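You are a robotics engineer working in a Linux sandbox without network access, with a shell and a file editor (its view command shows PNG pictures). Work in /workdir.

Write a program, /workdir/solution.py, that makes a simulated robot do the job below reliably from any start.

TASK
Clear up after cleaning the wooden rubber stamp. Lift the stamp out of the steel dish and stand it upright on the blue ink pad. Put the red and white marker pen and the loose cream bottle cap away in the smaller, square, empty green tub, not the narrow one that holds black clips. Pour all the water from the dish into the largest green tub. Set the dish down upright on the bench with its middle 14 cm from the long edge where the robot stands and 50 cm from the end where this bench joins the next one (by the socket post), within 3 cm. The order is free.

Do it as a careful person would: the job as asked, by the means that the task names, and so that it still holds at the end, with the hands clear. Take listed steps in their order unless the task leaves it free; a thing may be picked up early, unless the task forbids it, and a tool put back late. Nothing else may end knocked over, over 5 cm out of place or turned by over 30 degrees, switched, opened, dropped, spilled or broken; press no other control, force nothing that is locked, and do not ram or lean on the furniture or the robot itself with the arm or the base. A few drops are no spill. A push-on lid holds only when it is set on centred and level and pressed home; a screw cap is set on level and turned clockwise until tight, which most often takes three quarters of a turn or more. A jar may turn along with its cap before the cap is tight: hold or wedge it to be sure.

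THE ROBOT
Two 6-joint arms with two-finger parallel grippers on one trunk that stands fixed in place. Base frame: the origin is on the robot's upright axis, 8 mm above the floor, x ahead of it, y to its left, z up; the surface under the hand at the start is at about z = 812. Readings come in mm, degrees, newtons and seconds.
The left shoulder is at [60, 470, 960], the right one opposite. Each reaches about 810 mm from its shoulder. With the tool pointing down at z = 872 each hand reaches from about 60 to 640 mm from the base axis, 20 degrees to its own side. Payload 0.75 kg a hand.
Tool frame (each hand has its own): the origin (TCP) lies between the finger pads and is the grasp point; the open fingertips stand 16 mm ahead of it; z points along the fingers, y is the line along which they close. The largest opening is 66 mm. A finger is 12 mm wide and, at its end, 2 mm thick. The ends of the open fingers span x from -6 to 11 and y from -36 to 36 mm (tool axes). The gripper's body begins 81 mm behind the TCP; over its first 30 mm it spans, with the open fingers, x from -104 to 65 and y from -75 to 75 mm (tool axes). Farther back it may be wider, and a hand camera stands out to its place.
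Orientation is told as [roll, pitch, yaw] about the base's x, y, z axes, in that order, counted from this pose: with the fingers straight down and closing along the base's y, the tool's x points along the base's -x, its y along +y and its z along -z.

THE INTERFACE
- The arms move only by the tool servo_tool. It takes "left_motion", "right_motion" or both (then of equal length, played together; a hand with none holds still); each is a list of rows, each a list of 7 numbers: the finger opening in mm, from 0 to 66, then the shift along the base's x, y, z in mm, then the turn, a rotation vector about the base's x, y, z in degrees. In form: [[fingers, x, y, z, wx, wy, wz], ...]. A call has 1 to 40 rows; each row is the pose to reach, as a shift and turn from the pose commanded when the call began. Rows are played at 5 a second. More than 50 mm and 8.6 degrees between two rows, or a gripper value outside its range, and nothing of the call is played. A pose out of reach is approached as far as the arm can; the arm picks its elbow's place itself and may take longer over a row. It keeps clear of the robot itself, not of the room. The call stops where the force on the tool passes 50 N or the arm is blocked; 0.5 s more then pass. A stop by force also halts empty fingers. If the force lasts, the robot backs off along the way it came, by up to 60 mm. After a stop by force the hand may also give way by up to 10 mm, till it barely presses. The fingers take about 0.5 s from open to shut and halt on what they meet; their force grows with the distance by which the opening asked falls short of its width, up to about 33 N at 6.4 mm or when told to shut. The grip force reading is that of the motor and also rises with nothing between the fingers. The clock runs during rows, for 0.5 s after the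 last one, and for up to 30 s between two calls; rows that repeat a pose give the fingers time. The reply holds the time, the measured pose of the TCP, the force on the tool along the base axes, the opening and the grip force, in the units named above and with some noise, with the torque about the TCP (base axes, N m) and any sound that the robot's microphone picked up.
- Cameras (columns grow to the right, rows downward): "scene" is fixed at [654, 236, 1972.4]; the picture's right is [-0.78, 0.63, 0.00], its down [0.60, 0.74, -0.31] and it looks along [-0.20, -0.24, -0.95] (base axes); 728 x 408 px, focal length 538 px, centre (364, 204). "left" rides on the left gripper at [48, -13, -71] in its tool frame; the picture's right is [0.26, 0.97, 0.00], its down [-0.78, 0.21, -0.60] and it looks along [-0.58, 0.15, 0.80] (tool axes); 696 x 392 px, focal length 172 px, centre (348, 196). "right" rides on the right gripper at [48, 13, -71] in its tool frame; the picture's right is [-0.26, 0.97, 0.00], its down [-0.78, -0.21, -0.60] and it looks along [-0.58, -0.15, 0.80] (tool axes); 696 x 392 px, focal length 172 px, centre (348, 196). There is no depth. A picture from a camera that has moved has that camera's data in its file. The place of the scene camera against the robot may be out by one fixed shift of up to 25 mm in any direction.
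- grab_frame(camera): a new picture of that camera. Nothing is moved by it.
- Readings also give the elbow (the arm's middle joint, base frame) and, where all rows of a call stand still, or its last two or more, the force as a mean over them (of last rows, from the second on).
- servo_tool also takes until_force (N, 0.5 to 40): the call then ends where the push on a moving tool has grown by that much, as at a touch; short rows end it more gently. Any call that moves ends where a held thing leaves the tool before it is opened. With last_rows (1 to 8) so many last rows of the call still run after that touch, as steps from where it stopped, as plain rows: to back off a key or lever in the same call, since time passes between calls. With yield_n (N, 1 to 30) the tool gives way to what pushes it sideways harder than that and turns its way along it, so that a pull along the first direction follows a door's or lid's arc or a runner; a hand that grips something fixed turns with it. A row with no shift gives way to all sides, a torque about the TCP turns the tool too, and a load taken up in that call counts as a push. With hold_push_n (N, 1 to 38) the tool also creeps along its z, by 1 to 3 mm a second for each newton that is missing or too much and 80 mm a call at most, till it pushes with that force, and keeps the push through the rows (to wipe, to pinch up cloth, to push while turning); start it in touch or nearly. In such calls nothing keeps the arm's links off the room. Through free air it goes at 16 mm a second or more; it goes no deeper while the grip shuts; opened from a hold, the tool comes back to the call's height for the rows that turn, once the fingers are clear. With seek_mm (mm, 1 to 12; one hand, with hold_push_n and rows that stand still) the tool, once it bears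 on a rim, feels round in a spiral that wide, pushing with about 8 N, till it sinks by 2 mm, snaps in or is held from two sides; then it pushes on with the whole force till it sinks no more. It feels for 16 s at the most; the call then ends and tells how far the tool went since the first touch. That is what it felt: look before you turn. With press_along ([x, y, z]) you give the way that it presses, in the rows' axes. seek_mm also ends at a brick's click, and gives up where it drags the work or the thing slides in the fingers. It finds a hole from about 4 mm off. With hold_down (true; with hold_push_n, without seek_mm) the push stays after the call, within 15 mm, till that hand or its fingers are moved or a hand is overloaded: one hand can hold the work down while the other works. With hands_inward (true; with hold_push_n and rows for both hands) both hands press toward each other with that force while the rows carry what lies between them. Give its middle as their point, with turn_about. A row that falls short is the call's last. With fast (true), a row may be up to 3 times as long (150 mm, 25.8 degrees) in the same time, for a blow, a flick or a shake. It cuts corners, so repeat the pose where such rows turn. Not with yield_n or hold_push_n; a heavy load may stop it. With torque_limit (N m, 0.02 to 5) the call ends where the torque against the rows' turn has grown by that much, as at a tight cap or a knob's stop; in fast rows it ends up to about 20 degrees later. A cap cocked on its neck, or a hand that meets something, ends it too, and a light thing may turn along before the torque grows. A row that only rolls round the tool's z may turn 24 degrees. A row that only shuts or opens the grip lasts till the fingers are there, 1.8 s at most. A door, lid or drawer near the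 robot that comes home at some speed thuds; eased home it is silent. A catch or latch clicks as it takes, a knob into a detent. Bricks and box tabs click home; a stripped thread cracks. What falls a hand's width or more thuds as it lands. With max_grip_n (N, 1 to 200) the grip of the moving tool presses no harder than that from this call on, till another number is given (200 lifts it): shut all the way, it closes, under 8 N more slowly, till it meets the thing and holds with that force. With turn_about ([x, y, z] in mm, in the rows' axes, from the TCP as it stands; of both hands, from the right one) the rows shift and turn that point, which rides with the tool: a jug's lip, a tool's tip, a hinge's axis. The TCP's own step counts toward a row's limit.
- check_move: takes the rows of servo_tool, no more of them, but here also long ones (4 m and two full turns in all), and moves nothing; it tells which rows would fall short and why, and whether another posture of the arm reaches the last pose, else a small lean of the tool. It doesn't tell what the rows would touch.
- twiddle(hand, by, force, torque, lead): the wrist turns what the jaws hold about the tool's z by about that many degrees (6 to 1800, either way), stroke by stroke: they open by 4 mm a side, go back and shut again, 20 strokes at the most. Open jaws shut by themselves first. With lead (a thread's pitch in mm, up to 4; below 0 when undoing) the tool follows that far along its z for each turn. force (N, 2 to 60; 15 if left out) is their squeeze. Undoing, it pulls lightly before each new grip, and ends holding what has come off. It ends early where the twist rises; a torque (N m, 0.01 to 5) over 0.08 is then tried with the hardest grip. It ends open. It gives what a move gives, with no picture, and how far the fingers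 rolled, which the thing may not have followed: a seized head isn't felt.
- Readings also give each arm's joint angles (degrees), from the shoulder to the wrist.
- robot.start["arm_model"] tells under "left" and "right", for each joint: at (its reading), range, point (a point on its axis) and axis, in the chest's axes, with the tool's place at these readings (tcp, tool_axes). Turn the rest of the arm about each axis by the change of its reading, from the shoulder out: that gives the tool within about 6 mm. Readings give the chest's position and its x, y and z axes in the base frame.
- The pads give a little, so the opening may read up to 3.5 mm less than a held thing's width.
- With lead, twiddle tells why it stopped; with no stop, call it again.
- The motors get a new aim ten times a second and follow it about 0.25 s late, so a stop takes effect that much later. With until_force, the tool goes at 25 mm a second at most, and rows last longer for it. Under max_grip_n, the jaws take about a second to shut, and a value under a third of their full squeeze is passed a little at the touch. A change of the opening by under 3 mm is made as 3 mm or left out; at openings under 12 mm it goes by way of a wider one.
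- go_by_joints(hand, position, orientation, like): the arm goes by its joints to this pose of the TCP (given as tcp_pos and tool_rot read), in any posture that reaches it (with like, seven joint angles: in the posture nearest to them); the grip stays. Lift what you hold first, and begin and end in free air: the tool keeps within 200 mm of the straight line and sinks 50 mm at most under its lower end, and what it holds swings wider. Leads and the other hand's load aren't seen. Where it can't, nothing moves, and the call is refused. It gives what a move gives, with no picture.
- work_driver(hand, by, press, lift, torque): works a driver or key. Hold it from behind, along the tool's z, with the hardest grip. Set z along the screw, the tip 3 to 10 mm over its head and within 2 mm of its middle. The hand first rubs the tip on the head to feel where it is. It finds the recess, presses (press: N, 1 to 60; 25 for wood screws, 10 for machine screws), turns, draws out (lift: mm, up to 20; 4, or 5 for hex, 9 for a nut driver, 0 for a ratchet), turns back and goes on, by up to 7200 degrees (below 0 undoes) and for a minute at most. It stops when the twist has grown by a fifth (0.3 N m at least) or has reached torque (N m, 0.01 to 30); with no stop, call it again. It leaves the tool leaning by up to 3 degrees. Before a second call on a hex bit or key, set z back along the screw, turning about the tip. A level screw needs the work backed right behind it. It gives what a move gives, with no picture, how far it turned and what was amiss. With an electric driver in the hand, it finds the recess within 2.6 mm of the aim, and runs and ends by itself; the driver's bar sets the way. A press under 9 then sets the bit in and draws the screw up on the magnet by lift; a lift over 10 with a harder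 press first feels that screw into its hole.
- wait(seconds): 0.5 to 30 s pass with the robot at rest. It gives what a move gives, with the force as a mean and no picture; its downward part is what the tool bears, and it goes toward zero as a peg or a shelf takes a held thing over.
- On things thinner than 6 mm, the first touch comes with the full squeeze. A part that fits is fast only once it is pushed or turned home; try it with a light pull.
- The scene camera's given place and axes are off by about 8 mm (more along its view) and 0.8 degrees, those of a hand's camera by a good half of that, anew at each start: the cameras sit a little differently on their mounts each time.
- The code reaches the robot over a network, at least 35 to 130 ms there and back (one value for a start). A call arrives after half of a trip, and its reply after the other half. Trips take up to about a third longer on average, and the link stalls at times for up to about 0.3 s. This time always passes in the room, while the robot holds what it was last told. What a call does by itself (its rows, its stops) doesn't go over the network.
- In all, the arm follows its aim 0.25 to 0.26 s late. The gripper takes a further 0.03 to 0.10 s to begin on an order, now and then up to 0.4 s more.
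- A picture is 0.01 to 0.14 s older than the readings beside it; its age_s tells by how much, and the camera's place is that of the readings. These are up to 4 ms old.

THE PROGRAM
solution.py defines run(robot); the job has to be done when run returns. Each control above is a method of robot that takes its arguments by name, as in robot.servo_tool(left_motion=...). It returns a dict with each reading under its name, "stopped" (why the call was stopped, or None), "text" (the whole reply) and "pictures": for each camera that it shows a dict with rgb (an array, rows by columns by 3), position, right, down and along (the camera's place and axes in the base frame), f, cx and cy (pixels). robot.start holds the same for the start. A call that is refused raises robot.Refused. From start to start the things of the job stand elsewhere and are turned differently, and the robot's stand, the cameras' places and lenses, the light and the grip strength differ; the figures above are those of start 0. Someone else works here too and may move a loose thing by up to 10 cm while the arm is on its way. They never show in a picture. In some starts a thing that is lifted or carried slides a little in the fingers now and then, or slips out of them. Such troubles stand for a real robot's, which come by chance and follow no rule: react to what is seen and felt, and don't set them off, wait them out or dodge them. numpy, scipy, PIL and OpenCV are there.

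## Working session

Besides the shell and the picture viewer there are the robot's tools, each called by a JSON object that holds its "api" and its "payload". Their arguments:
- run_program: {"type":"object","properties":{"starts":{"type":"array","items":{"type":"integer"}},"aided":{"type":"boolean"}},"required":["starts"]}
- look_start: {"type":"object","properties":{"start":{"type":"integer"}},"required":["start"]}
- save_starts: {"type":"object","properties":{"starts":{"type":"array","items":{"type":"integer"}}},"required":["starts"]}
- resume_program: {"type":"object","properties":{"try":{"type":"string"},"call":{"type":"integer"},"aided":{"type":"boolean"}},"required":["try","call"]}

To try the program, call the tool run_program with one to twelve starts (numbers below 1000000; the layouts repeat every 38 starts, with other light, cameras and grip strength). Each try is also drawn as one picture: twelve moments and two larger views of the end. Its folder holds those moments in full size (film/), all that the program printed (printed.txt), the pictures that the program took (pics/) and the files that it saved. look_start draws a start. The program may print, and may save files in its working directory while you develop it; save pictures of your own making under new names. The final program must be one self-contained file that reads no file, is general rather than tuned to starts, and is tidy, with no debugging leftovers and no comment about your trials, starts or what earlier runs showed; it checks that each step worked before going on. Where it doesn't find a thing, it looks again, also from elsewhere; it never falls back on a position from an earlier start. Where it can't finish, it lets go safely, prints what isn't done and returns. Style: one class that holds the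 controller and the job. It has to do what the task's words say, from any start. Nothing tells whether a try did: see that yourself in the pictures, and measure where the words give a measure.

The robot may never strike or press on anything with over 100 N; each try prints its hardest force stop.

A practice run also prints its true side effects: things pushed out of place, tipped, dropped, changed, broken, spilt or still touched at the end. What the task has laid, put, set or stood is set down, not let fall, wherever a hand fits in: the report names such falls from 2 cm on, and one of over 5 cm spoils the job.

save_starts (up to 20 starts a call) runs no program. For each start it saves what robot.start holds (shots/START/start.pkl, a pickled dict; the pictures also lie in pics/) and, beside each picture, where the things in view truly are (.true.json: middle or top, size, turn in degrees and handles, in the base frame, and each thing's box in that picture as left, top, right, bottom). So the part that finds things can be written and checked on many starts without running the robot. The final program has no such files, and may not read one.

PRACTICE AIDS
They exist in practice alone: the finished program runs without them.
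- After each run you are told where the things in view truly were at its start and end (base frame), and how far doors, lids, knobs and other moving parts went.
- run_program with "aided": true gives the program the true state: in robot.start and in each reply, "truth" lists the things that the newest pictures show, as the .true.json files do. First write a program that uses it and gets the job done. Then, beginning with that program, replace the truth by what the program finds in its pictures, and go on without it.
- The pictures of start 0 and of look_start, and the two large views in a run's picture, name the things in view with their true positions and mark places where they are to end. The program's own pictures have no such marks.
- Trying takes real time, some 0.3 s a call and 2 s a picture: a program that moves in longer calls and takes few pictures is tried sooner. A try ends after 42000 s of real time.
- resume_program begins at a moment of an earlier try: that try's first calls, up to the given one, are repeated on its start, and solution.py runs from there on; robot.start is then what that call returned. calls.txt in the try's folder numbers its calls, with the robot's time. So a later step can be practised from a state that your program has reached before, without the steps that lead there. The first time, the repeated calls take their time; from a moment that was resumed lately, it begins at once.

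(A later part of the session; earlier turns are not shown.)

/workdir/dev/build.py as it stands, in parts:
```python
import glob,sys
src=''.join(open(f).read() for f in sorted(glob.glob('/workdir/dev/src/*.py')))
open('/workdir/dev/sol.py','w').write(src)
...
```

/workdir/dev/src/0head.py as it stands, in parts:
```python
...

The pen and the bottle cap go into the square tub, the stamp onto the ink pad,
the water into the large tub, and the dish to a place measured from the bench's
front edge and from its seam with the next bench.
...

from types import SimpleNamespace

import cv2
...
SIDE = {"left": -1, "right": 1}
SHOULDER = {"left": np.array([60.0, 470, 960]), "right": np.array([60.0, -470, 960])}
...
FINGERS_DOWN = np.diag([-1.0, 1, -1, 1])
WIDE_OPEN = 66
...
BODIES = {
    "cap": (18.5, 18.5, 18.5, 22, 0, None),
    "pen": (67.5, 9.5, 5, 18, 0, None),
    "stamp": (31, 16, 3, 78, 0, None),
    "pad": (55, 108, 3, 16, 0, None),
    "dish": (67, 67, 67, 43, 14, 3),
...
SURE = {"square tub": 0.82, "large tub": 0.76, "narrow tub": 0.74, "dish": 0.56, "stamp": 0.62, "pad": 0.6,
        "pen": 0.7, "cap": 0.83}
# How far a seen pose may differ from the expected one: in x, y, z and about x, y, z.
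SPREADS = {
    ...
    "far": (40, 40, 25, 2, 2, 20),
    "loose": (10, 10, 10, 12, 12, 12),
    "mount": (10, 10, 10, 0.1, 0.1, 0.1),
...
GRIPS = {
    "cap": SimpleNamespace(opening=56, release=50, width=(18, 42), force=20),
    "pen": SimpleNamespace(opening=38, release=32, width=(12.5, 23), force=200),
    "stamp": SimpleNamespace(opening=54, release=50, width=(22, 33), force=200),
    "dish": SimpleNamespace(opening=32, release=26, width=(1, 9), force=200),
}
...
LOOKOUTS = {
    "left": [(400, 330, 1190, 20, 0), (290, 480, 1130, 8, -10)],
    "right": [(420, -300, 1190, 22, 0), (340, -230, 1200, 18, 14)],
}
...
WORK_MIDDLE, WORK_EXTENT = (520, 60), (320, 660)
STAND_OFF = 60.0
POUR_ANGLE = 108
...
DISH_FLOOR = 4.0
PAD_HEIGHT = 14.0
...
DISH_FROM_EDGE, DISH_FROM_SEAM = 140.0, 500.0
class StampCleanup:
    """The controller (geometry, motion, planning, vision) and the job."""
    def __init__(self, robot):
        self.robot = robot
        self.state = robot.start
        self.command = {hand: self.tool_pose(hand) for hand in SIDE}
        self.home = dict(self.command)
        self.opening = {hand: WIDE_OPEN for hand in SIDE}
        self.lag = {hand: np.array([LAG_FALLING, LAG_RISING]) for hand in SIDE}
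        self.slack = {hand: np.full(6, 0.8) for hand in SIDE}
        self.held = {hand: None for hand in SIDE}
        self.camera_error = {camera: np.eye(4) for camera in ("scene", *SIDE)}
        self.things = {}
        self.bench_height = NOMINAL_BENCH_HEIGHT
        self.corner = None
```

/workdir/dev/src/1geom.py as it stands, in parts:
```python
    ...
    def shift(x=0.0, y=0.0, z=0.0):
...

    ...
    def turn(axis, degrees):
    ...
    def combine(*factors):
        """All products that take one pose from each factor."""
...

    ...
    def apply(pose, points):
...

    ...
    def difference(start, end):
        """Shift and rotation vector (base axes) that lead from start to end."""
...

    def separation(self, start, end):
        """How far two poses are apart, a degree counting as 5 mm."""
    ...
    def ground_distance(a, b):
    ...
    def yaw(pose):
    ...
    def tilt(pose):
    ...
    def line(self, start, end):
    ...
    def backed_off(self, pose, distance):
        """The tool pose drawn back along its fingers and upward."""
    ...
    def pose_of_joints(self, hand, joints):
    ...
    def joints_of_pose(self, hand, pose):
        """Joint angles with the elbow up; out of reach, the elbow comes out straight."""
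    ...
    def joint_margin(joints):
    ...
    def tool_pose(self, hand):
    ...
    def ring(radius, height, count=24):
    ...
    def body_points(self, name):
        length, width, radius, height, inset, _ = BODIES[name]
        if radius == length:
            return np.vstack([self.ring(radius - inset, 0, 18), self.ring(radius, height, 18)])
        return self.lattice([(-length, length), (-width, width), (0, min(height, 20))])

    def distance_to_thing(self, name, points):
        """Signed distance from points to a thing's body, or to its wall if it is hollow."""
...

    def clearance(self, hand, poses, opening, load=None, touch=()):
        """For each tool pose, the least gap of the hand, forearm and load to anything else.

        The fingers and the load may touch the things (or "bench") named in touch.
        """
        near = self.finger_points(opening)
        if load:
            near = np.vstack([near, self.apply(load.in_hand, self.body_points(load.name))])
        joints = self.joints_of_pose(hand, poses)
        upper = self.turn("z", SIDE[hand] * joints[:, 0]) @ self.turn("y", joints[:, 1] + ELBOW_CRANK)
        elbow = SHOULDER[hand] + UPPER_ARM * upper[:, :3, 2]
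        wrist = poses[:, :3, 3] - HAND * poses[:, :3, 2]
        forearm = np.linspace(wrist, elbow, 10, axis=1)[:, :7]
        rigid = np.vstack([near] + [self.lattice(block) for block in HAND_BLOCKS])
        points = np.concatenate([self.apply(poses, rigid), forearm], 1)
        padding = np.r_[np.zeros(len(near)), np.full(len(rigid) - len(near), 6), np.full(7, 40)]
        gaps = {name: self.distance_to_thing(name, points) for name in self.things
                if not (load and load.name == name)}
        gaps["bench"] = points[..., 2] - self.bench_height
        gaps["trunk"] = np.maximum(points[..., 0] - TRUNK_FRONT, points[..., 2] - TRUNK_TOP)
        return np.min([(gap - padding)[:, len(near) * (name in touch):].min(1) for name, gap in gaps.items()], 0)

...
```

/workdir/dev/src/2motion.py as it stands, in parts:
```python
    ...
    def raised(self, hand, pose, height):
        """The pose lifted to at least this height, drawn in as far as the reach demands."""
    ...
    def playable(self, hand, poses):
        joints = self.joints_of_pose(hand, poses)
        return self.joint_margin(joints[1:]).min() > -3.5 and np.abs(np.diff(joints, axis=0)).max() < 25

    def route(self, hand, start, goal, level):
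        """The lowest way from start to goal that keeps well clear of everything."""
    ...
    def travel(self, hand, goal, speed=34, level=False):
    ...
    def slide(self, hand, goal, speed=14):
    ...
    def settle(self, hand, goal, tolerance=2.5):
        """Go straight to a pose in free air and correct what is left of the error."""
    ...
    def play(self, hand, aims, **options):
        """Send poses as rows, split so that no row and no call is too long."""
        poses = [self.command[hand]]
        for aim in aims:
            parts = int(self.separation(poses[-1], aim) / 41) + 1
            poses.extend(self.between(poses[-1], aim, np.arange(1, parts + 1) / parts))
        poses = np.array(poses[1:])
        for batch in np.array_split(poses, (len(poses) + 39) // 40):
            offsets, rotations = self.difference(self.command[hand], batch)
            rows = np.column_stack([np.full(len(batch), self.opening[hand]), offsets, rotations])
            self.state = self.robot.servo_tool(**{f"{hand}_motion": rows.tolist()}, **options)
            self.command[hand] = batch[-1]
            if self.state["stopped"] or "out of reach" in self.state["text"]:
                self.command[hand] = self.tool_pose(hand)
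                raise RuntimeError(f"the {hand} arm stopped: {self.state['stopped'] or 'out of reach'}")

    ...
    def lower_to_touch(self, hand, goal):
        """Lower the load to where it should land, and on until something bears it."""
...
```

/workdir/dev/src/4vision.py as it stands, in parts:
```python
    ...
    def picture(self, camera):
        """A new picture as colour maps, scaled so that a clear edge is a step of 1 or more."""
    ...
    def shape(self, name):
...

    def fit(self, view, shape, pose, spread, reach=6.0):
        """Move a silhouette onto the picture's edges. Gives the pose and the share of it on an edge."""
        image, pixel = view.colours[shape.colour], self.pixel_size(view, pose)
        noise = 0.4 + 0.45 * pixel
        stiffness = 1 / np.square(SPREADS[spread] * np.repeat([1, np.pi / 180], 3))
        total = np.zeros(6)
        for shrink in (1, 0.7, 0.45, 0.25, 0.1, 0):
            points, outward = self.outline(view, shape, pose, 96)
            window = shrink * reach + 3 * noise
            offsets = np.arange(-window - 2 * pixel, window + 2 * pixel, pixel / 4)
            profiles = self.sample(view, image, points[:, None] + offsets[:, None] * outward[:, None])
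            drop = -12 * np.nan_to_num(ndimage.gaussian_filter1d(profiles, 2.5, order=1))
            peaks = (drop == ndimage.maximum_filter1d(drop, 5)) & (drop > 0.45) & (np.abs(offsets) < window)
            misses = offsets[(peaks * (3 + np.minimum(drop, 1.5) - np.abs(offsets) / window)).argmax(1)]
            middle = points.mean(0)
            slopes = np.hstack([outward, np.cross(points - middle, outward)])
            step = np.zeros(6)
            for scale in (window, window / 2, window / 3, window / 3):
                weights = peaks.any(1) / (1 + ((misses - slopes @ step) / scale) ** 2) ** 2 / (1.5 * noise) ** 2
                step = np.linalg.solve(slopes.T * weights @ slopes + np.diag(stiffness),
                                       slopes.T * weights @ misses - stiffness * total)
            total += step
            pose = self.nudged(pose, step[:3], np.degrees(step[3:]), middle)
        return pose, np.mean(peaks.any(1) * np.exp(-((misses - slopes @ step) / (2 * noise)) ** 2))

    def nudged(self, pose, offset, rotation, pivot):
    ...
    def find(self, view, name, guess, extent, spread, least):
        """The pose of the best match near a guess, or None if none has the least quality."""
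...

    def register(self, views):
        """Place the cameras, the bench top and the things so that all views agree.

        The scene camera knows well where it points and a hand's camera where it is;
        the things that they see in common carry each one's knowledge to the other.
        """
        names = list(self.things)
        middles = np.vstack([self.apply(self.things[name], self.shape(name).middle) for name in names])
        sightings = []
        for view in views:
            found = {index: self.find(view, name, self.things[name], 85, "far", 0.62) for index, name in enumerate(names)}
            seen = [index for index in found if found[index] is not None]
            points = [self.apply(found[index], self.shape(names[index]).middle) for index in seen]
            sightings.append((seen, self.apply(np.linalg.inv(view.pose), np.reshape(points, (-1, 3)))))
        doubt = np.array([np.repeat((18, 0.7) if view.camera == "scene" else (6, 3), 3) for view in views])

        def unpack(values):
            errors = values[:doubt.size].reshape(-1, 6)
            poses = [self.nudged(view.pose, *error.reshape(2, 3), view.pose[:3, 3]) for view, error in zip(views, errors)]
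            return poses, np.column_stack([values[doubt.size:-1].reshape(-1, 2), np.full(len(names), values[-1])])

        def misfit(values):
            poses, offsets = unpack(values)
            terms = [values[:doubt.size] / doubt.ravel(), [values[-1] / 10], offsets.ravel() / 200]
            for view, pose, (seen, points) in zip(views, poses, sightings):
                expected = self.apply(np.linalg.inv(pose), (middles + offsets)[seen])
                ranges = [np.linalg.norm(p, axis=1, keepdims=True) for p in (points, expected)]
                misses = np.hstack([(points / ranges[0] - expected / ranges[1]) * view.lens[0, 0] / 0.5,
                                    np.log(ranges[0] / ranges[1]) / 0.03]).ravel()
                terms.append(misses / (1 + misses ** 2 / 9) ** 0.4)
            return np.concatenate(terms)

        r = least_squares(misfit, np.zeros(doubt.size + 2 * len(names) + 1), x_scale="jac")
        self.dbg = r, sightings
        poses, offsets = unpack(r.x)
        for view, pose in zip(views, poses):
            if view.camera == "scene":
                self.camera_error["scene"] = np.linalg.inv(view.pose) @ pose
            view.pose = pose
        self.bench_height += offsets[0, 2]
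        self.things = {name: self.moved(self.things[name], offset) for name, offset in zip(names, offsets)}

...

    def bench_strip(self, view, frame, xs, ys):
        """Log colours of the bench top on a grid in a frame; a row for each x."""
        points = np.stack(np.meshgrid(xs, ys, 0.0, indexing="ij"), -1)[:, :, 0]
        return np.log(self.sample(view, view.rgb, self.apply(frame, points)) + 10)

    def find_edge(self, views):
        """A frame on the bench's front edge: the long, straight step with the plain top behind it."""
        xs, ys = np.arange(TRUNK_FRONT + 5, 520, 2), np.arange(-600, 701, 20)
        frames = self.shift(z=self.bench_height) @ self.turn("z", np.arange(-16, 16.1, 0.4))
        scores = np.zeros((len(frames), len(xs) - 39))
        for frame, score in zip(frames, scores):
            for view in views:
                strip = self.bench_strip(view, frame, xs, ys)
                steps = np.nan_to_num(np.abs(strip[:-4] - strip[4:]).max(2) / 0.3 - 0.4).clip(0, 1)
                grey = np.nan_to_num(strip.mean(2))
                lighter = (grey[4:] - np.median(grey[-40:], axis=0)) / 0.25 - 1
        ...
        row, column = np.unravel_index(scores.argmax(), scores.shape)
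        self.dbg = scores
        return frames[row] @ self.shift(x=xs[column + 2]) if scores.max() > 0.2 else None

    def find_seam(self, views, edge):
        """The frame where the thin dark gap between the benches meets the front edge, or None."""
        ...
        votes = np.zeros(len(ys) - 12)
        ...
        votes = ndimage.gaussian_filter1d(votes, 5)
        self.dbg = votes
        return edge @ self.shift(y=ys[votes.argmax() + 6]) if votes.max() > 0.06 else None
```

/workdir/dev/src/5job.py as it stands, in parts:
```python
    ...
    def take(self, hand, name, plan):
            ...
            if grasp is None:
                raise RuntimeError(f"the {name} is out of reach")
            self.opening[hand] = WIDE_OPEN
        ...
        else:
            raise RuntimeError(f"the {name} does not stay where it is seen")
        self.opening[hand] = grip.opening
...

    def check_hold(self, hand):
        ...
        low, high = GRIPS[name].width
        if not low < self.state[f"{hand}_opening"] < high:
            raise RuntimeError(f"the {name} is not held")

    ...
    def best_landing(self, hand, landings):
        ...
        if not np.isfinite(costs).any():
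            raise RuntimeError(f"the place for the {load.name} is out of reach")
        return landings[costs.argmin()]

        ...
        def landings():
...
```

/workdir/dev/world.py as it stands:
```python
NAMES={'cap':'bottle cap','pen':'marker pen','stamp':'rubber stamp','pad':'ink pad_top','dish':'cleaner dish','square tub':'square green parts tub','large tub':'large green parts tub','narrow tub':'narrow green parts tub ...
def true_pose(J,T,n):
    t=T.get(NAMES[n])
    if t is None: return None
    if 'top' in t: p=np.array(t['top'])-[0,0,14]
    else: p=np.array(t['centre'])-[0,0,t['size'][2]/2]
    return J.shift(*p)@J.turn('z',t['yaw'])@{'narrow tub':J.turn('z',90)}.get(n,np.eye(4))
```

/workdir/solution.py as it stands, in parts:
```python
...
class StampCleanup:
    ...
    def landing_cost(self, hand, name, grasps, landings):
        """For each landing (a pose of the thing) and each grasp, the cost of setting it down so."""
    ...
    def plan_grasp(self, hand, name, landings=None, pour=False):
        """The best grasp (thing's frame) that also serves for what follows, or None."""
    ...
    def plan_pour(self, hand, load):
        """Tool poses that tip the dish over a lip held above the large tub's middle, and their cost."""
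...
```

View /workdir/tmp/a.png

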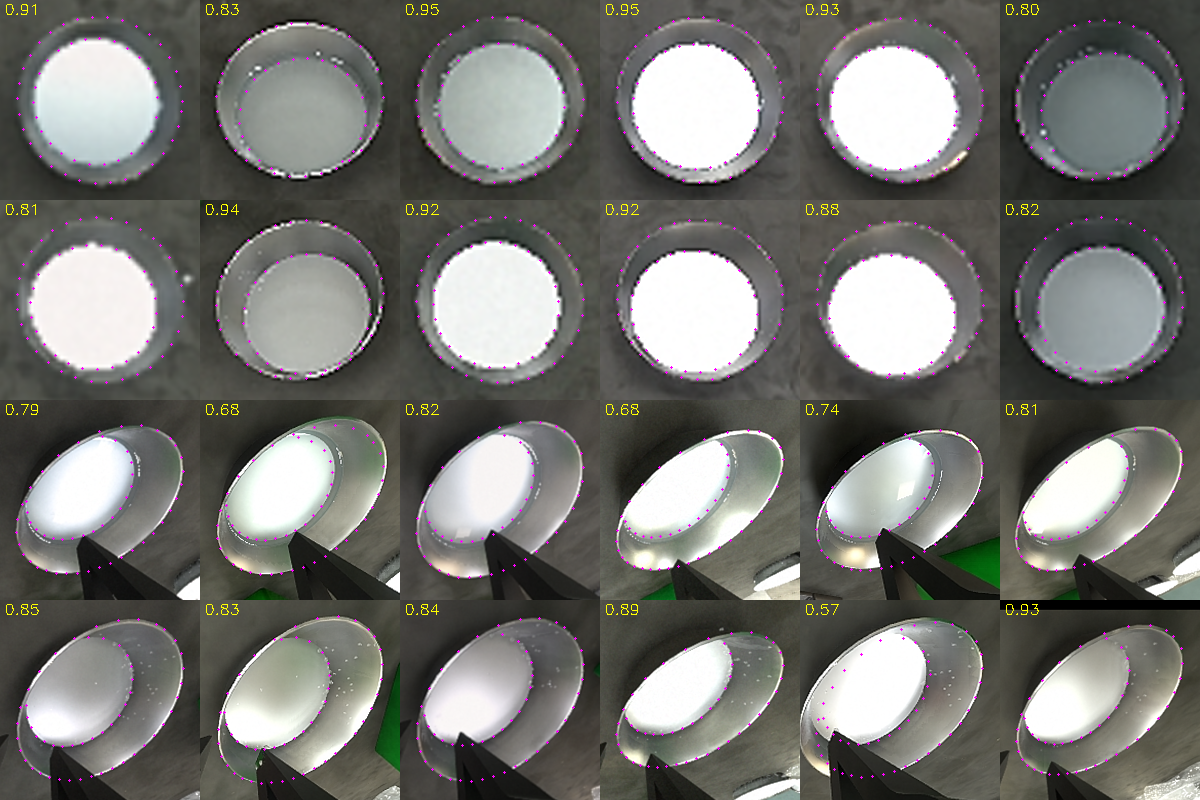

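```bash
cd /workdir/dev && cp -r src src_old && python3 - <<'EOF'
import re
def sub(f,a,b):
    s=open('src/'+f).read();assert s.count(a)==1,(f,a,s.count(a));open('src/'+f,'w').write(s.replace(a,b))
# head
sub('0head.py','from types import SimpleNamespace\n','from functools import partial\nfrom types import SimpleNamespace\n')
sub('0head.py','"loose": (10, 10, 10, 12, 12, 12),','"gripped": (8, 1.5, 8, 3, 12, 3),')
sub('0head.py','''    "left": [(400, 330, 1190, 20, 0), (290, 480, 1130, 8, -10)],
    "right": [(420, -300, 1190, 22, 0), (340, -230, 1200, 18, 14)],''','''    "left": [(400, 330, 1190, 20, 0), (420, 430, 1150, 0, -55), (290, 480, 1130, 8, -10)],
    "right": [(420, -300, 1190, 22, 0), (340, -230, 1200, 18, 14), (420, -430, 1150, 0, 55)],''')
sub('0head.py','''# How far a seen pose may''','''# How a thing may lie when it has fallen over: the height of its foot's middle, an axis and the turn about it.
FALLEN = {"stamp": [(15.5, "x", 90), (14, "x", 60), (29.5, "y", 107)], "cap": [(18.3, "x", 90)]}
# How far a seen pose may''')
sub('0head.py','''        self.corner = None
''','''        self.corner = None
        self.searches = 0
        self.stowed = set()
        self.poured = False
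''')
# geom
sub('1geom.py','''            return np.vstack([self.ring(radius - inset, 0, 18), self.ring(radius, height, 18)])''',
'''            return np.vstack([self.ring(radius / 3, 0, 6), self.ring(radius - inset, 0, 18), self.ring(radius, height, 18)])''')
sub('1geom.py','''    def clearance(self''','''    def room(self, name, poses):
        """For each pose of a thing, its gap to the nearest other thing."""
        points = self.apply(poses, self.body_points(name))
        return np.min([self.distance_to_thing(other, points).min(1) for other in self.things if other != name], 0)

    def clearance(self''')
# motion
sub('2motion.py','''        return self.joint_margin(joints[1:]).min() > -3.5 and np.abs(np.diff(joints, axis=0)).max() < 25''',
'''        margins = self.joint_margin(joints)
        return margins.min() > min(margins[0] - 1, -3.5) and np.abs(np.diff(joints, axis=0)).max() < 25''')
sub('2motion.py','''                self.command[hand] = self.tool_pose(hand)
                raise RuntimeError(f"the {hand} arm stopped: {self.state['stopped'] or 'out of reach'}")''',
'''                reason = self.state["stopped"] or "out of reach"
                self.state = self.robot.wait(seconds=0.5)
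                joints = self.joints_of_pose(hand, self.tool_pose(hand))
                self.command[hand] = self.pose_of_joints(hand, joints - self.lag[hand].mean(0))
                raise RuntimeError(f"the {hand} arm stopped: {reason}")''')
# vision
sub('4vision.py','def fit(self, view, shape, pose, spread, reach=6.0):\n        """Move a silhouette onto the picture\'s edges. Gives the pose and the share of it on an edge."""',
 'def fit(self, view, shape, pose, spread, reach=6.0, axes=np.eye(3)):\n        """Move a silhouette onto the picture\'s edges. Gives the pose and the share of it on an edge."""')
sub('4vision.py','slopes = np.hstack([outward, np.cross(points - middle, outward)])','slopes = np.hstack([outward @ axes, np.cross(points - middle, outward) @ axes])')
sub('4vision.py','pose = self.nudged(pose, step[:3], np.degrees(step[3:]), middle)','pose = self.nudged(pose, axes @ step[:3], axes @ np.degrees(step[3:]), middle)')
s=open('src/4vision.py').read()
a=s.index('    def register(');b=s.index('    def bench_strip(')
s=s[:a]+'''    def register(self, views):
        """Place the cameras, the bench top and the things so that all views agree; give the views placed.

        The scene camera knows well where it points and a hand's camera where it is;
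        the things that they see in common carry each one's knowledge to the other.
        Once the bench's corner is measured, the scene camera and the bench top stay as they are.
        """
        names = self.at_rest()
        middles = np.reshape([self.apply(self.things[name], self.shape(name).middle) for name in names], (-1, 3))
        sightings = []
        for view in views:
            found = [self.find(view, name, self.things[name], 85, "far", 0.62) for name in names]
            seen = [index for index, pose in enumerate(found) if pose is not None]
            if len(seen) >= 2:
                points = np.vstack([self.apply(found[index], self.shape(names[index]).middle) for index in seen])
                sightings.append((view, seen, self.apply(np.linalg.inv(view.pose), points)))
        if len(sightings) < 2:
            raise RuntimeError("the cameras see too little in common")
        views = [view for view, _, _ in sightings]
        freedom = 1 if self.corner is None else 0.01
        doubt = np.repeat([freedom * np.array([18, 0.7]) if view.camera == "scene" else (6, 3) for view in views], 3)

        def unpack(values):
            errors = values[:doubt.size].reshape(-1, 2, 3)
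            poses = [self.nudged(view.pose, *error, view.pose[:3, 3]) for view, error in zip(views, errors)]
            return poses, np.column_stack([values[doubt.size:-1].reshape(-1, 2), np.full(len(names), values[-1])])

        def misfit(values):
            poses, offsets = unpack(values)
            terms = [values[:doubt.size] / doubt, [values[-1] / (10 * freedom)], offsets.ravel() / 200]
            for pose, (view, seen, points) in zip(poses, sightings):
                expected = self.apply(np.linalg.inv(pose), (middles + offsets)[seen])
                ranges = [np.linalg.norm(p, axis=1, keepdims=True) for p in (points, expected)]
                misses = np.hstack([(points / ranges[0] - expected / ranges[1]) * view.lens[0, 0] / 0.5,
                                    np.log(ranges[0] / ranges[1]) / 0.03]).ravel()
                terms.append(misses / (1 + misses ** 2 / 9) ** 0.4)
            return np.concatenate(terms)

        poses, offsets = unpack(least_squares(misfit, np.zeros(doubt.size + 2 * len(names) + 1), x_scale="jac").x)
        for view, pose in zip(views, poses):
            if view.camera == "scene":
                self.camera_error["scene"] = self.camera_error["scene"] @ np.linalg.inv(view.pose) @ pose
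            view.pose = pose
        self.bench_height += offsets[0, 2]
        self.things.update({name: self.moved(self.things[name], offset) for name, offset in zip(names, offsets)})
        return views

    def stances(self, name):
        return [np.eye(4)] + [self.shift(z=z) @ self.turn(axis, angle) for z, axis, angle in FALLEN.get(name, [])]

    def grounded(self, view, name, pose):
        """A seen pose moved along the line of sight until it rests on what is under it."""
        stance = max(self.stances(name), key=lambda stance: stance[2, :3] @ pose[2, :3])
        resting = self.turn("z", self.yaw(pose @ np.linalg.inv(stance))) @ stance
        seen, middle = self.apply(np.array([pose, resting]), self.shape(name).middle)[:, 0]
        floor, eye = self.bench_height, view.pose[:3, 3]
        for base, height in (("dish", DISH_FLOOR), ("pad", PAD_HEIGHT)):
            if base != name and base in self.things and self.ground_distance(pose, self.things[base]) < 45:
                floor += height
        return self.moved(resting, eye + (seen - eye) * (floor + middle[2] - eye[2]) / (seen - eye)[2] - middle)

    def discover(self, views, name):
        """Search the whole work area for a thing, in one view after another."""
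        for stance in self.stances(name):
            guess = self.shift(*WORK_MIDDLE, self.bench_height) @ stance
            for view in views:
                pose = self.find(view, name, guess, WORK_EXTENT, "far", SURE[name])
                if pose is not None:
                    self.things[name] = self.grounded(view, name, pose)
                    return True
        return False

'''+s[b:]
s=s.replace('        self.dbg = scores\n','        self.dbg_edge = scores\n').replace('        self.dbg = votes\n','        self.dbg_seam = votes\n')
open('src/4vision.py','w').write(s)
EOF
rm src/5job.py
cat > src/5track.py <<'EOF'

    # ------------------------------------------------------- keeping track

    def at_rest(self):
        carried = [load.name for load in self.held.values() if load]
        return [name for name in self.things if name not in carried]

    def look_around(self):
        """Views from the scene camera and from the free hands' lookouts, which vary from time to time."""
        offset = self.ring(25 * min(self.searches, 1), 0, 3)[self.searches % 3]
        self.searches += 1
        views = []
        for hand in SIDE:
            if self.held[hand]:
                continue
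            self.opening[hand] = WIDE_OPEN
            if self.corner is None:
                self.travel(hand, self.shift(480, SHOULDER[hand][1], 1290) @ self.turn("y", -75) @ FINGERS_DOWN, 40)
                self.calibrate(hand)
            for *place, lean, yaw in LOOKOUTS[hand]:
                pose = self.shift(*place + offset) @ self.turn("y", -lean) @ self.turn("z", yaw) @ FINGERS_DOWN
                self.travel(hand, pose, 40)
                views.append(self.picture(hand))
            self.park(hand)
            views.append(self.picture(hand))
        return [self.picture("scene")] + views

    def map_bench(self):
        """Find all things and the corner from which the dish's place is measured."""
        views = self.look_around()
        for name in SURE:
            if name not in self.stowed:
                self.discover(views, name)
        views = self.register(views)
        edge = self.find_edge(views)
        self.corner = None if edge is None else self.find_seam(views, edge)
        if self.corner is None:
            raise RuntimeError("the bench's corner is not found")

    def survey(self):
        """Follow the things in a new scene picture. Gives those that are seen and those that have moved."""
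        view, seen, moved = self.picture("scene"), set(), set()
        for name in self.at_rest():
            known = self.things[name]
            support = self.fit(view, self.shape(name), known, "level", 4)[1]
            least = 0.42 if "tub" in name else SURE[name]
            pose = self.find(view, name, known, 130, "level", max(least, support + 0.15)) if support < 0.75 else None
            if pose is not None or support > 0.7 * least:
                seen.add(name)
            if pose is not None and (self.ground_distance(pose, known) > 12 or self.separation(pose, known) > 60):
                self.things[name] = self.grounded(view, name, pose)
                moved.add(name)
        return SimpleNamespace(view=view, seen=seen, moved=moved)

    def locate(self, name, doubt=False):
        """Make sure where a thing is: by the scene camera or, failing that, from the lookouts."""
        if name in self.survey().seen and not doubt:
            return
        if not self.discover(self.register(self.look_around()), name):
            raise RuntimeError(f"the {name} is not found")

    def look(self, hand, name, guess):
        """A thing's pose as the hand's camera sees it, which shares the error of the arm's readings."""
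        view = self.picture(hand)
        for extent in (40, 130):
            pose = self.find(view, name, guess, extent, "near", 0.55)
            if pose is not None:
                if self.ground_distance(pose, guess) > 25 or self.separation(pose, guess) > 100:
                    self.things[name] = self.grounded(view, name, pose)
                    return None
                return pose
        raise RuntimeError(f"the {hand} hand does not see the {name}")

    def look_at_load(self, hand):
        """Measure how the load sits in the fingers. Gives the view."""
        load, tool, view = self.held[hand], self.tool_pose(hand), self.picture(hand)
        starts = tool @ self.turn("y", [0, -15, 15, -30, 30]) @ load.in_hand
        fits = [self.fit(view, self.shape(load.name), start, "gripped", 8, tool[:3, :3]) for start in starts]
        pose, support = fits[np.argmax(np.subtract([support for _, support in fits], [0, 0.1, 0.1, 0.1, 0.1]))]
        if support > 0.45:
            load.in_hand = np.linalg.inv(tool) @ pose
        self.quality = support
        return view
EOF
cat > src/6job.py <<'EOF'

    # ------------------------------------------------------------ handling

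    def holds(self, hand):
        low, high = GRIPS[self.held[hand].name].width
        return low < self.state[f"{hand}_opening"] < high

    def check_hold(self, hand):
        if self.held[hand] and not self.holds(hand):
            raise RuntimeError(f"the {self.held[hand].name} is not held")

    def nearer_hand(self, pose):
        return min(SIDE, key=lambda hand: np.linalg.norm(pose[:3, 3] - SHOULDER[hand]))

    def park(self, hand):
        if self.separation(self.tool_pose(hand), self.home[hand]) > 40:
            self.travel(hand, self.home[hand], 40)

    def approach(self, hand, plan, speed, level=False):
        """Travel to the first of the poses that plan gives, in stages, and plan anew if a thing moves."""
        for _ in range(6):
            poses = plan()
            path = self.route(hand, self.tool_pose(hand), poses[0], level)
            stops = np.linspace(0, len(path) - 1, len(path) // 26 + 2).astype(int)
            for first, last in zip(stops, stops[1:]):
                self.follow(hand, path[first:last + 1], speed)
                self.check_hold(hand)
                if self.survey().moved:
                    break
            else:
                return poses
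        raise RuntimeError("the things do not stay where they are seen")

    def take(self, hand, name, landings=None, pour=False):
        """Go to a thing, correct the approach by the hand's camera, grip it and lift it."""
        def plan():
            grasp = self.plan_grasp(hand, name, landings and landings(), pour)
            if grasp is None:
                raise RuntimeError(f"the {name} is out of reach")
            return self.backed_off(self.things[name] @ grasp, STAND_OFF), grasp

        for other in set(SIDE) - {hand}:
            self.park(other)
        self.opening[hand] = WIDE_OPEN
        for _ in range(3):
            grasp = self.approach(hand, plan, 34)[1]
            seen = self.look(hand, name, self.things[name])
            if seen is not None:
                self.settle(hand, self.backed_off(seen @ grasp, 32), 4)
                seen = self.look(hand, name, seen)
            if seen is not None:
                break
        else:
            raise RuntimeError(f"the {name} does not stay where it is seen")
        self.opening[hand] = GRIPS[name].opening
        self.follow(hand, self.line(self.tool_pose(hand), seen @ grasp), 8, contact=True)
        if np.linalg.norm(self.difference(self.tool_pose(hand), seen @ grasp)[0]) > 11:
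            raise RuntimeError(f"the fingers do not get round the {name}")
        self.set_fingers(hand, 0, max_grip_n=GRIPS[name].force)
        tool = self.tool_pose(hand)
        lifted = self.raised(hand, tool, tool[2, 3] + (65 if name == "stamp" else 28))
        self.held[hand] = SimpleNamespace(name=name, in_hand=np.linalg.inv(tool) @ seen, lifted=lifted)
        self.check_hold(hand)
        self.slide(hand, lifted, 8 if name == "dish" else 12)
        self.check_hold(hand)
        self.look_at_load(hand)

    def fetch(self, name, target, landings=None, pour=False):
        """Get a thing into the hand nearer to the target; if it cannot take it, it is brought closer first."""
        hand = self.nearer_hand(target)
        if not self.held[hand]:
            self.locate(name)
            if self.plan_grasp(hand, name, landings and landings(), pour) is None:
                helper = self.nearer_hand(self.things[name])
                self.take(helper, name, partial(self.free_places, name))
                self.put(helper, partial(self.free_places, name))
            self.take(hand, name, landings, pour)
        return hand

    def let_go(self, hand):
        load = self.held[hand]
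        self.set_fingers(hand, max(GRIPS[load.name].release, self.state[f"{hand}_opening"]))
        self.held[hand] = None
        self.slide(hand, self.withdrawn(hand))

    def put(self, hand, landings, base=None):
        """Carry the load level to the best of the landings, on the bench or on a base, and set it down."""
        load = self.held[hand]

        def plan():
            places = landings()
            costs = self.landing_cost(hand, load.name, np.linalg.inv(load.in_hand)[None], places)[:, 0]
            if not np.isfinite(costs).any():
                raise RuntimeError(f"the place for the {load.name} is out of reach")
            return self.moved(places[costs.argmin()], [0, 0, 40]) @ np.linalg.inv(load.in_hand), places[costs.argmin()]

        landing = aim = self.approach(hand, plan, 24 if self.poured or load.name != "dish" else 16, True)[1]
        for height in (18, 12):
            self.settle(hand, self.moved(aim, [0, 0, height]) @ np.linalg.inv(load.in_hand))
            self.check_hold(hand)
            aim = self.sight_landing(hand, landing, aim, base)
        self.lower_to_touch(hand, aim @ np.linalg.inv(load.in_hand))
        self.things[load.name] = landing
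        self.let_go(hand)
        if self.look(hand, load.name, aim) is None:
            raise RuntimeError(f"the {load.name} does not stand where it was set down")

    def sight_landing(self, hand, landing, aim, base):
        """Where a landing lies by the arm's own readings, seen while the load hovers over it."""
        load, view = self.held[hand], self.look_at_load(hand)
        if base:
            on_base = np.linalg.inv(self.things[base]) @ landing
            pose, support = self.fit(view, self.shape(base), aim @ np.linalg.inv(on_base), "near", 16)
            self.quality = support
            if support < 0.3:
                raise RuntimeError(f"the {base} is not under the {load.name}")
            return pose @ on_base
        reckoned = self.tool_pose(hand) @ load.in_hand
        pose = self.find(self.picture("scene"), load.name, reckoned, 28, "level", 0.5)
        return aim if pose is None else self.moved(landing, (reckoned - pose)[:3, 3])

    def recover(self, keep):
        """After a failed step, get the hands out of the way; a sound load is kept or else put down."""
        for hand, load in self.held.items():
            try:
                if load and self.holds(hand):
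                    self.travel(hand, load.lifted, 16, self.tilt(self.tool_pose(hand) @ load.in_hand) < 20)
                    if keep:
                        continue
                    self.put(hand, partial(self.free_places, load.name))
                elif load:
                    self.let_go(hand)
                self.park(hand)
            except (RuntimeError, self.robot.Refused) as trouble:
                print(f"While clearing the {hand} hand: {trouble}")

    # ----------------------------------------------------------------- job

    def free_places(self, name):
        """Poses of a thing on the bench, near the robot's middle and clear of the other things."""
        if self.corner is None:
            return self.things[name][None]
        middle = np.linalg.inv(self.corner)[1, 3]
        spots = self.combine(self.corner, self.shift(x=np.arange(90, 300, 30)), self.shift(y=middle + np.arange(-270, 271, 30)))
        turns = self.turn("z", np.arange(0, 360, 30))
        room = self.room(name, self.combine(spots, turns)).reshape(len(spots), -1).min(1)
        cost = 30 * np.maximum(35 - room, 0) + spots[:, 0, 3] + np.abs(spots[:, 1, 3])
        return self.combine(spots[np.argsort(cost)[:3]], turns)

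    def stow(self, name):
        self.locate("square tub")
        hand = self.fetch(name, self.things["square tub"])
        above, inside = self.approach(hand, partial(self.plan_release, hand), 26)
        tub = self.things["square tub"]
        seen, support = self.fit(self.picture(hand), self.shape("square tub"), tub, "near", 16)
        self.quality = support
        if support < 0.3 and "square tub" not in self.survey().seen:
            raise RuntimeError(f"the square tub is not under the {name}")
        self.slide(hand, inside)
        self.check_hold(hand)
        self.set_fingers(hand, GRIPS[name].release)
        self.held[hand] = None
        del self.things[name]
        self.stowed.add(name)
        self.slide(hand, above)

    def pad_places(self):
        return self.things["pad"] @ self.shift(z=PAD_HEIGHT) @ self.turn("z", [0, 180])

    def ink_stamp(self):
        self.locate("pad")
        self.put(self.fetch("stamp", self.things["pad"], self.pad_places), self.pad_places, "pad")

    def dish_goal(self):
        return self.corner @ self.shift(DISH_FROM_EDGE, -DISH_FROM_SEAM)

    def dish_places(self):
        """The dish at its goal, turned any way; a little aside if another thing is too close."""
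        spots = self.dish_goal() @ self.shift(*np.vstack([self.ring(0, 0, 1), self.ring(12, 0)]).T)
        room = np.minimum(self.room("dish", spots), 10)
        if room.max() < 2:
            raise RuntimeError("the dish's place is not free")
        return spots[room.argmax()] @ self.turn("z", np.arange(0, 360, 15))

    def pour(self):
        self.locate("large tub")
        hand = self.fetch("dish", self.things["large tub"], self.dish_places, True)
        load = self.held[hand]
        path = self.approach(hand, lambda: self.plan_pour(hand, load)[0], 16, True)
        tub = self.things["large tub"]
        self.locate("large tub")
        if self.ground_distance(tub, self.things["large tub"]) > 25:
            raise RuntimeError("the large tub has moved")
        self.follow(hand, path, 14)
        self.state = self.robot.wait(seconds=2)
        self.poured = self.holds(hand) and self.tilt(self.tool_pose(hand) @ load.in_hand) > POUR_ANGLE - 12
        self.follow(hand, path[::-1], 32)
        if not self.poured:
            raise RuntimeError("the dish was not tipped far enough")
        self.put(hand, self.dish_places)

    def place_dish(self):
        carrying = [hand for hand in SIDE if self.held[hand]]
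        self.put(carrying[0] if carrying else self.fetch("dish", self.dish_goal(), self.dish_places), self.dish_places)

    def stands_at(self, name, place, tolerance):
        return (name in self.at_rest() and place is not None and self.tilt(self.things[name]) < 15
                and self.ground_distance(self.things[name], place) < tolerance)

    def open_chores(self):
        """What is still to be done, judged by a new look, each with the method that does it."""
        view = self.survey().view
        self.stowed = {name for name in self.stowed if not self.discover([view], name)}
        chores = {}
        if self.corner is None:
            chores["find the bench's corner"] = self.map_bench
        for name in ("pen", "cap"):
            if name not in self.stowed:
                chores[f"put the {name} into the square tub"] = partial(self.stow, name)
        if not self.stands_at("stamp", self.things.get("pad"), 20):
            chores["stand the stamp on the ink pad"] = self.ink_stamp
        if not self.poured:
            chores["pour the water into the large tub"] = self.pour
        if not (self.poured and self.stands_at("dish", self.dish_goal(), 18)):
            chores["set the dish down at its place"] = self.place_dish
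        return chores

    def attempt(self, chore, action):
        """Try a chore, and once more if its thing is still in the hand after a failure."""
        for keep in (True, False):
            try:
                return action()
            except (RuntimeError, self.robot.Refused) as trouble:
                print(f"While trying to {chore}: {trouble}")
                self.recover(keep)
            if not any(self.held.values()):
                break

    def work(self):
        tries, hands_clear = {}, True
        while True:
            chores = self.open_chores()
            due = [chore for chore in chores if tries.get(chore, 0) < 5]
            if due:
                chore = due[0]
                tries[chore] = tries.get(chore, 0) + 1
                self.attempt(chore, chores[chore])
            elif hands_clear:
                break
            else:
                self.recover(False)
            hands_clear = not due
        print("Not done: " + "; ".join(chores) if chores else "All done.")
EOF
cat > final.py <<'EOF'
def run(robot):
    StampCleanup(robot).work()
EOF
cat > aided.py <<'EOF'
import pickle, traceback, sys as _sys
np.set_printoptions(suppress=True,linewidth=200)
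class Spy:
    def __init__(s,robot):
        s.r=robot;s.start=robot.start;s.Refused=robot.Refused;s.T={};s.J=None;s.log=[];s.notes=[];s.n=0;s.see(robot.start,'start')
    def note(s,*a,loud=False):
        t=' '.join(map(str,(s.J.state['clock'],'#%d'%s.n)+a));s.notes.append(t)
        if loud: print(t)
    def see(s,r,k):
        for t in r.get('truth') or []:
            n=t['name']+('_top' if 'top' in t else '');o=s.T.get(n);s.T[n]=t
            c=lambda t:np.array(t.get('centre',t.get('top')))
            if o and n in NAMES.values() and np.linalg.norm(c(o)-c(t))>6 and not any(l and NAMES[l.name]==n for l in s.J.held.values()):
                s.note('MOVED',n,c(o),'->',c(t),t.get('tilt'),loud=abs(c(o)[2]-c(t)[2])<5 and np.linalg.norm(c(o)-c(t))>15)
        if r.get('stopped') or r.get('heard'): s.note(k,'STOP',r.get('stopped'),'heard',r.get('heard'),loud=bool(r.get('stopped')))
    def __getattr__(s,k):
        def f(**a):
            r=getattr(s.r,k)(**a);s.n+=1;s.see(r,k)
            if k=='grab_frame':
                p=dict(r['pictures'][a['camera']]);p['rgb']=cv2.imencode('.png',p['rgb'])[1].tobytes();J=s.J
                fr=_sys._getframe(2);tag=[]
                while fr and len(tag)<4:
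                    if fr.f_code.co_name not in tag: tag.append(fr.f_code.co_name)
                    fr=fr.f_back
                s.log.append(dict(cam=a['camera'],pic=p,tag=tag,call=s.n,T=dict(s.T),state={k:v for k,v in J.state.items() if k not in('pictures','truth','text')},held={h:l and dict(vars(l)) for h,l in J.held.items()},things=dict(J.things),err=dict(J.camera_error),bench=J.bench_height,corner=J.corner))
            return r
        return f
class Logged(StampCleanup):
    def off(s,n,P):
        t=s.robot.T.get(NAMES[n])
        if t is None: return ''
        c=t.get('centre',t.get('top'));return '%s tilt %s/%.0f'%(((P@s.shift(z=14 if 'top' in t else BODIES[n][3]/2))[:3,3]-c).round().astype(int),t.get('tilt'),s.tilt(P))
    def calibrate(s,h):
        q=super().calibrate(h);s.robot.note('calib',h,q,s.camera_error[h][:3,3].round(1));return q
    def map_bench(s):
        super().map_bench();T=s.robot.T;o='';d=s.dbg_edge.max(0);k=d.argmax();e=s.dbg_seam;j=e.argmax()
        if T:
            b=T['black packing bench_top'];s.true_goal=s.shift(*b['top'])@s.turn('z',b['yaw']-90)@s.shift(-380,500)
            c=np.array(b['top']);v=np.array(s.robot.log[0]['T'].get('bottle cap',T['bottle cap'])['centre'])-c
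            s.true_goal=s.shift(*c)@s.turn('z',np.degrees(np.arctan2(v[1],v[0])-np.arctan2(500,-400)))@s.shift(-380,500);o=(s.dish_goal()-s.true_goal)[:3,3].round()
        s.robot.note('goal',s.dish_goal()[:3,3].round(),o,'edge %.2f/%.2f seam %.2f/%.2f'%(d[k],d[abs(np.arange(len(d))-k)>10].max(),e[j],e[abs(np.arange(len(e))-j)>20].max()),loud=True)
        s.robot.note(*[n[:3]+s.off(n,p).split('tilt')[0] for n,p in s.things.items()])
    def survey(s):
        r=super().survey()
        for n in r.moved: s.robot.note('survey moved',n,s.things[n][:3,3].round(),s.off(n,s.things[n]),loud=True)
        return r
    def look_around(s):
        s.robot.note('look_around',loud=s.searches>0);return super().look_around()
    def look(s,h,n,g):
        p=super().look(h,n,g);s.robot.note('look',n,'%.2f'%s.quality,*((np.round(s.difference(g,p)).astype(int).ravel(),s.off(n,p)) if p is not None else ('ELSEWHERE',s.off(n,s.things[n]))),loud=p is None);return p
    def look_at_load(s,h):
        l=s.held[h];a=l.in_hand;v=super().look_at_load(h)
        s.robot.note('load',l.name,'%.2f'%s.quality,s.state[h+'_opening'],np.round(s.difference(np.eye(4),l.in_hand@np.linalg.inv(a))).astype(int).ravel(),s.off(l.name,s.tool_pose(h)@l.in_hand));return v
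    def sight_landing(s,h,l,a,b):
        r=super().sight_landing(h,l,a,b);s.robot.note('landing','%.2f'%s.quality,np.round(s.difference(l,r)).astype(int).ravel());return r
    def follow(s,h,p,v,contact=False):
        super().follow(h,p,v,contact)
        if contact: s.robot.note('contact',s.difference(p[-1],s.tool_pose(h))[0].round(1))
    def set_fingers(s,h,o,**k):
        r=super().set_fingers(h,o,**k);s.robot.note('fingers',o,s.state[h+'_opening']);return r
    def attempt(s,c,a):
        s.robot.note('==',c);return super().attempt(c,a)
    def recover(s,k):
        s.robot.note('recover',k,_sys.exc_info()[1],[s.state[h+'_opening'] for h in SIDE],loud=_sys.exc_info()[1] is not None);return super().recover(k)
def run(robot):
    spy=Spy(robot);J=spy.J=Logged(spy)
    try:
        J.work();T=spy.T
        if T:
            P=lambda n:true_pose(J,T,n);r=lambda a,b:(np.linalg.inv(P(a))@P(b))[:3,3].round().astype(int)
            spy.note('dish',(P('dish')-J.true_goal)[:3,3].round(),'stamp',r('pad','stamp'),T['rubber stamp']['tilt'],'pen',r('square tub','pen'),'cap',r('square tub','cap'),len(spy.log),'pics',loud=True)
    except Exception: traceback.print_exc()
    pickle.dump(spy.log,open('log.pkl','wb'));open('notes.txt','w').write('\n'.join(spy.notes)+'\n')
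EOF
python3 - <<'EOF'
def sub(f,a,b):
    s=open('/workdir/dev/src/'+f).read();assert s.count(a)==1,(f,a,s.count(a));open('/workdir/dev/src/'+f,'w').write(s.replace(a,b))
sub('6job.py','self.slide(hand, self.withdrawn(hand))','self.slide(hand, self.raised(hand, self.backed_off(self.tool_pose(hand), STAND_OFF), 0))')
EOF
cat > sub.py <<'EOF'
def sub(f,a,b):
    import glob
    p=glob.glob('/workdir/dev/src/'+str(f)+'*')[0] if isinstance(f,int) else '/workdir/dev/'+f
    s=open(p).read();assert s.count(a)==1,(f,a,s.count(a));open(p,'w').write(s.replace(a,b))
EOF
python3 build.py world.py aided.py && python3 -c "import ast;ast.parse(open('/workdir/solution.py').read())"; python3 -m pyflakes ../solution.py 2>&1 | head; df -h /workdir | tail -1
```

```text
python3.13: No module named pyflakes
/dev/vda        252G  2.3G   79G   3% /
```

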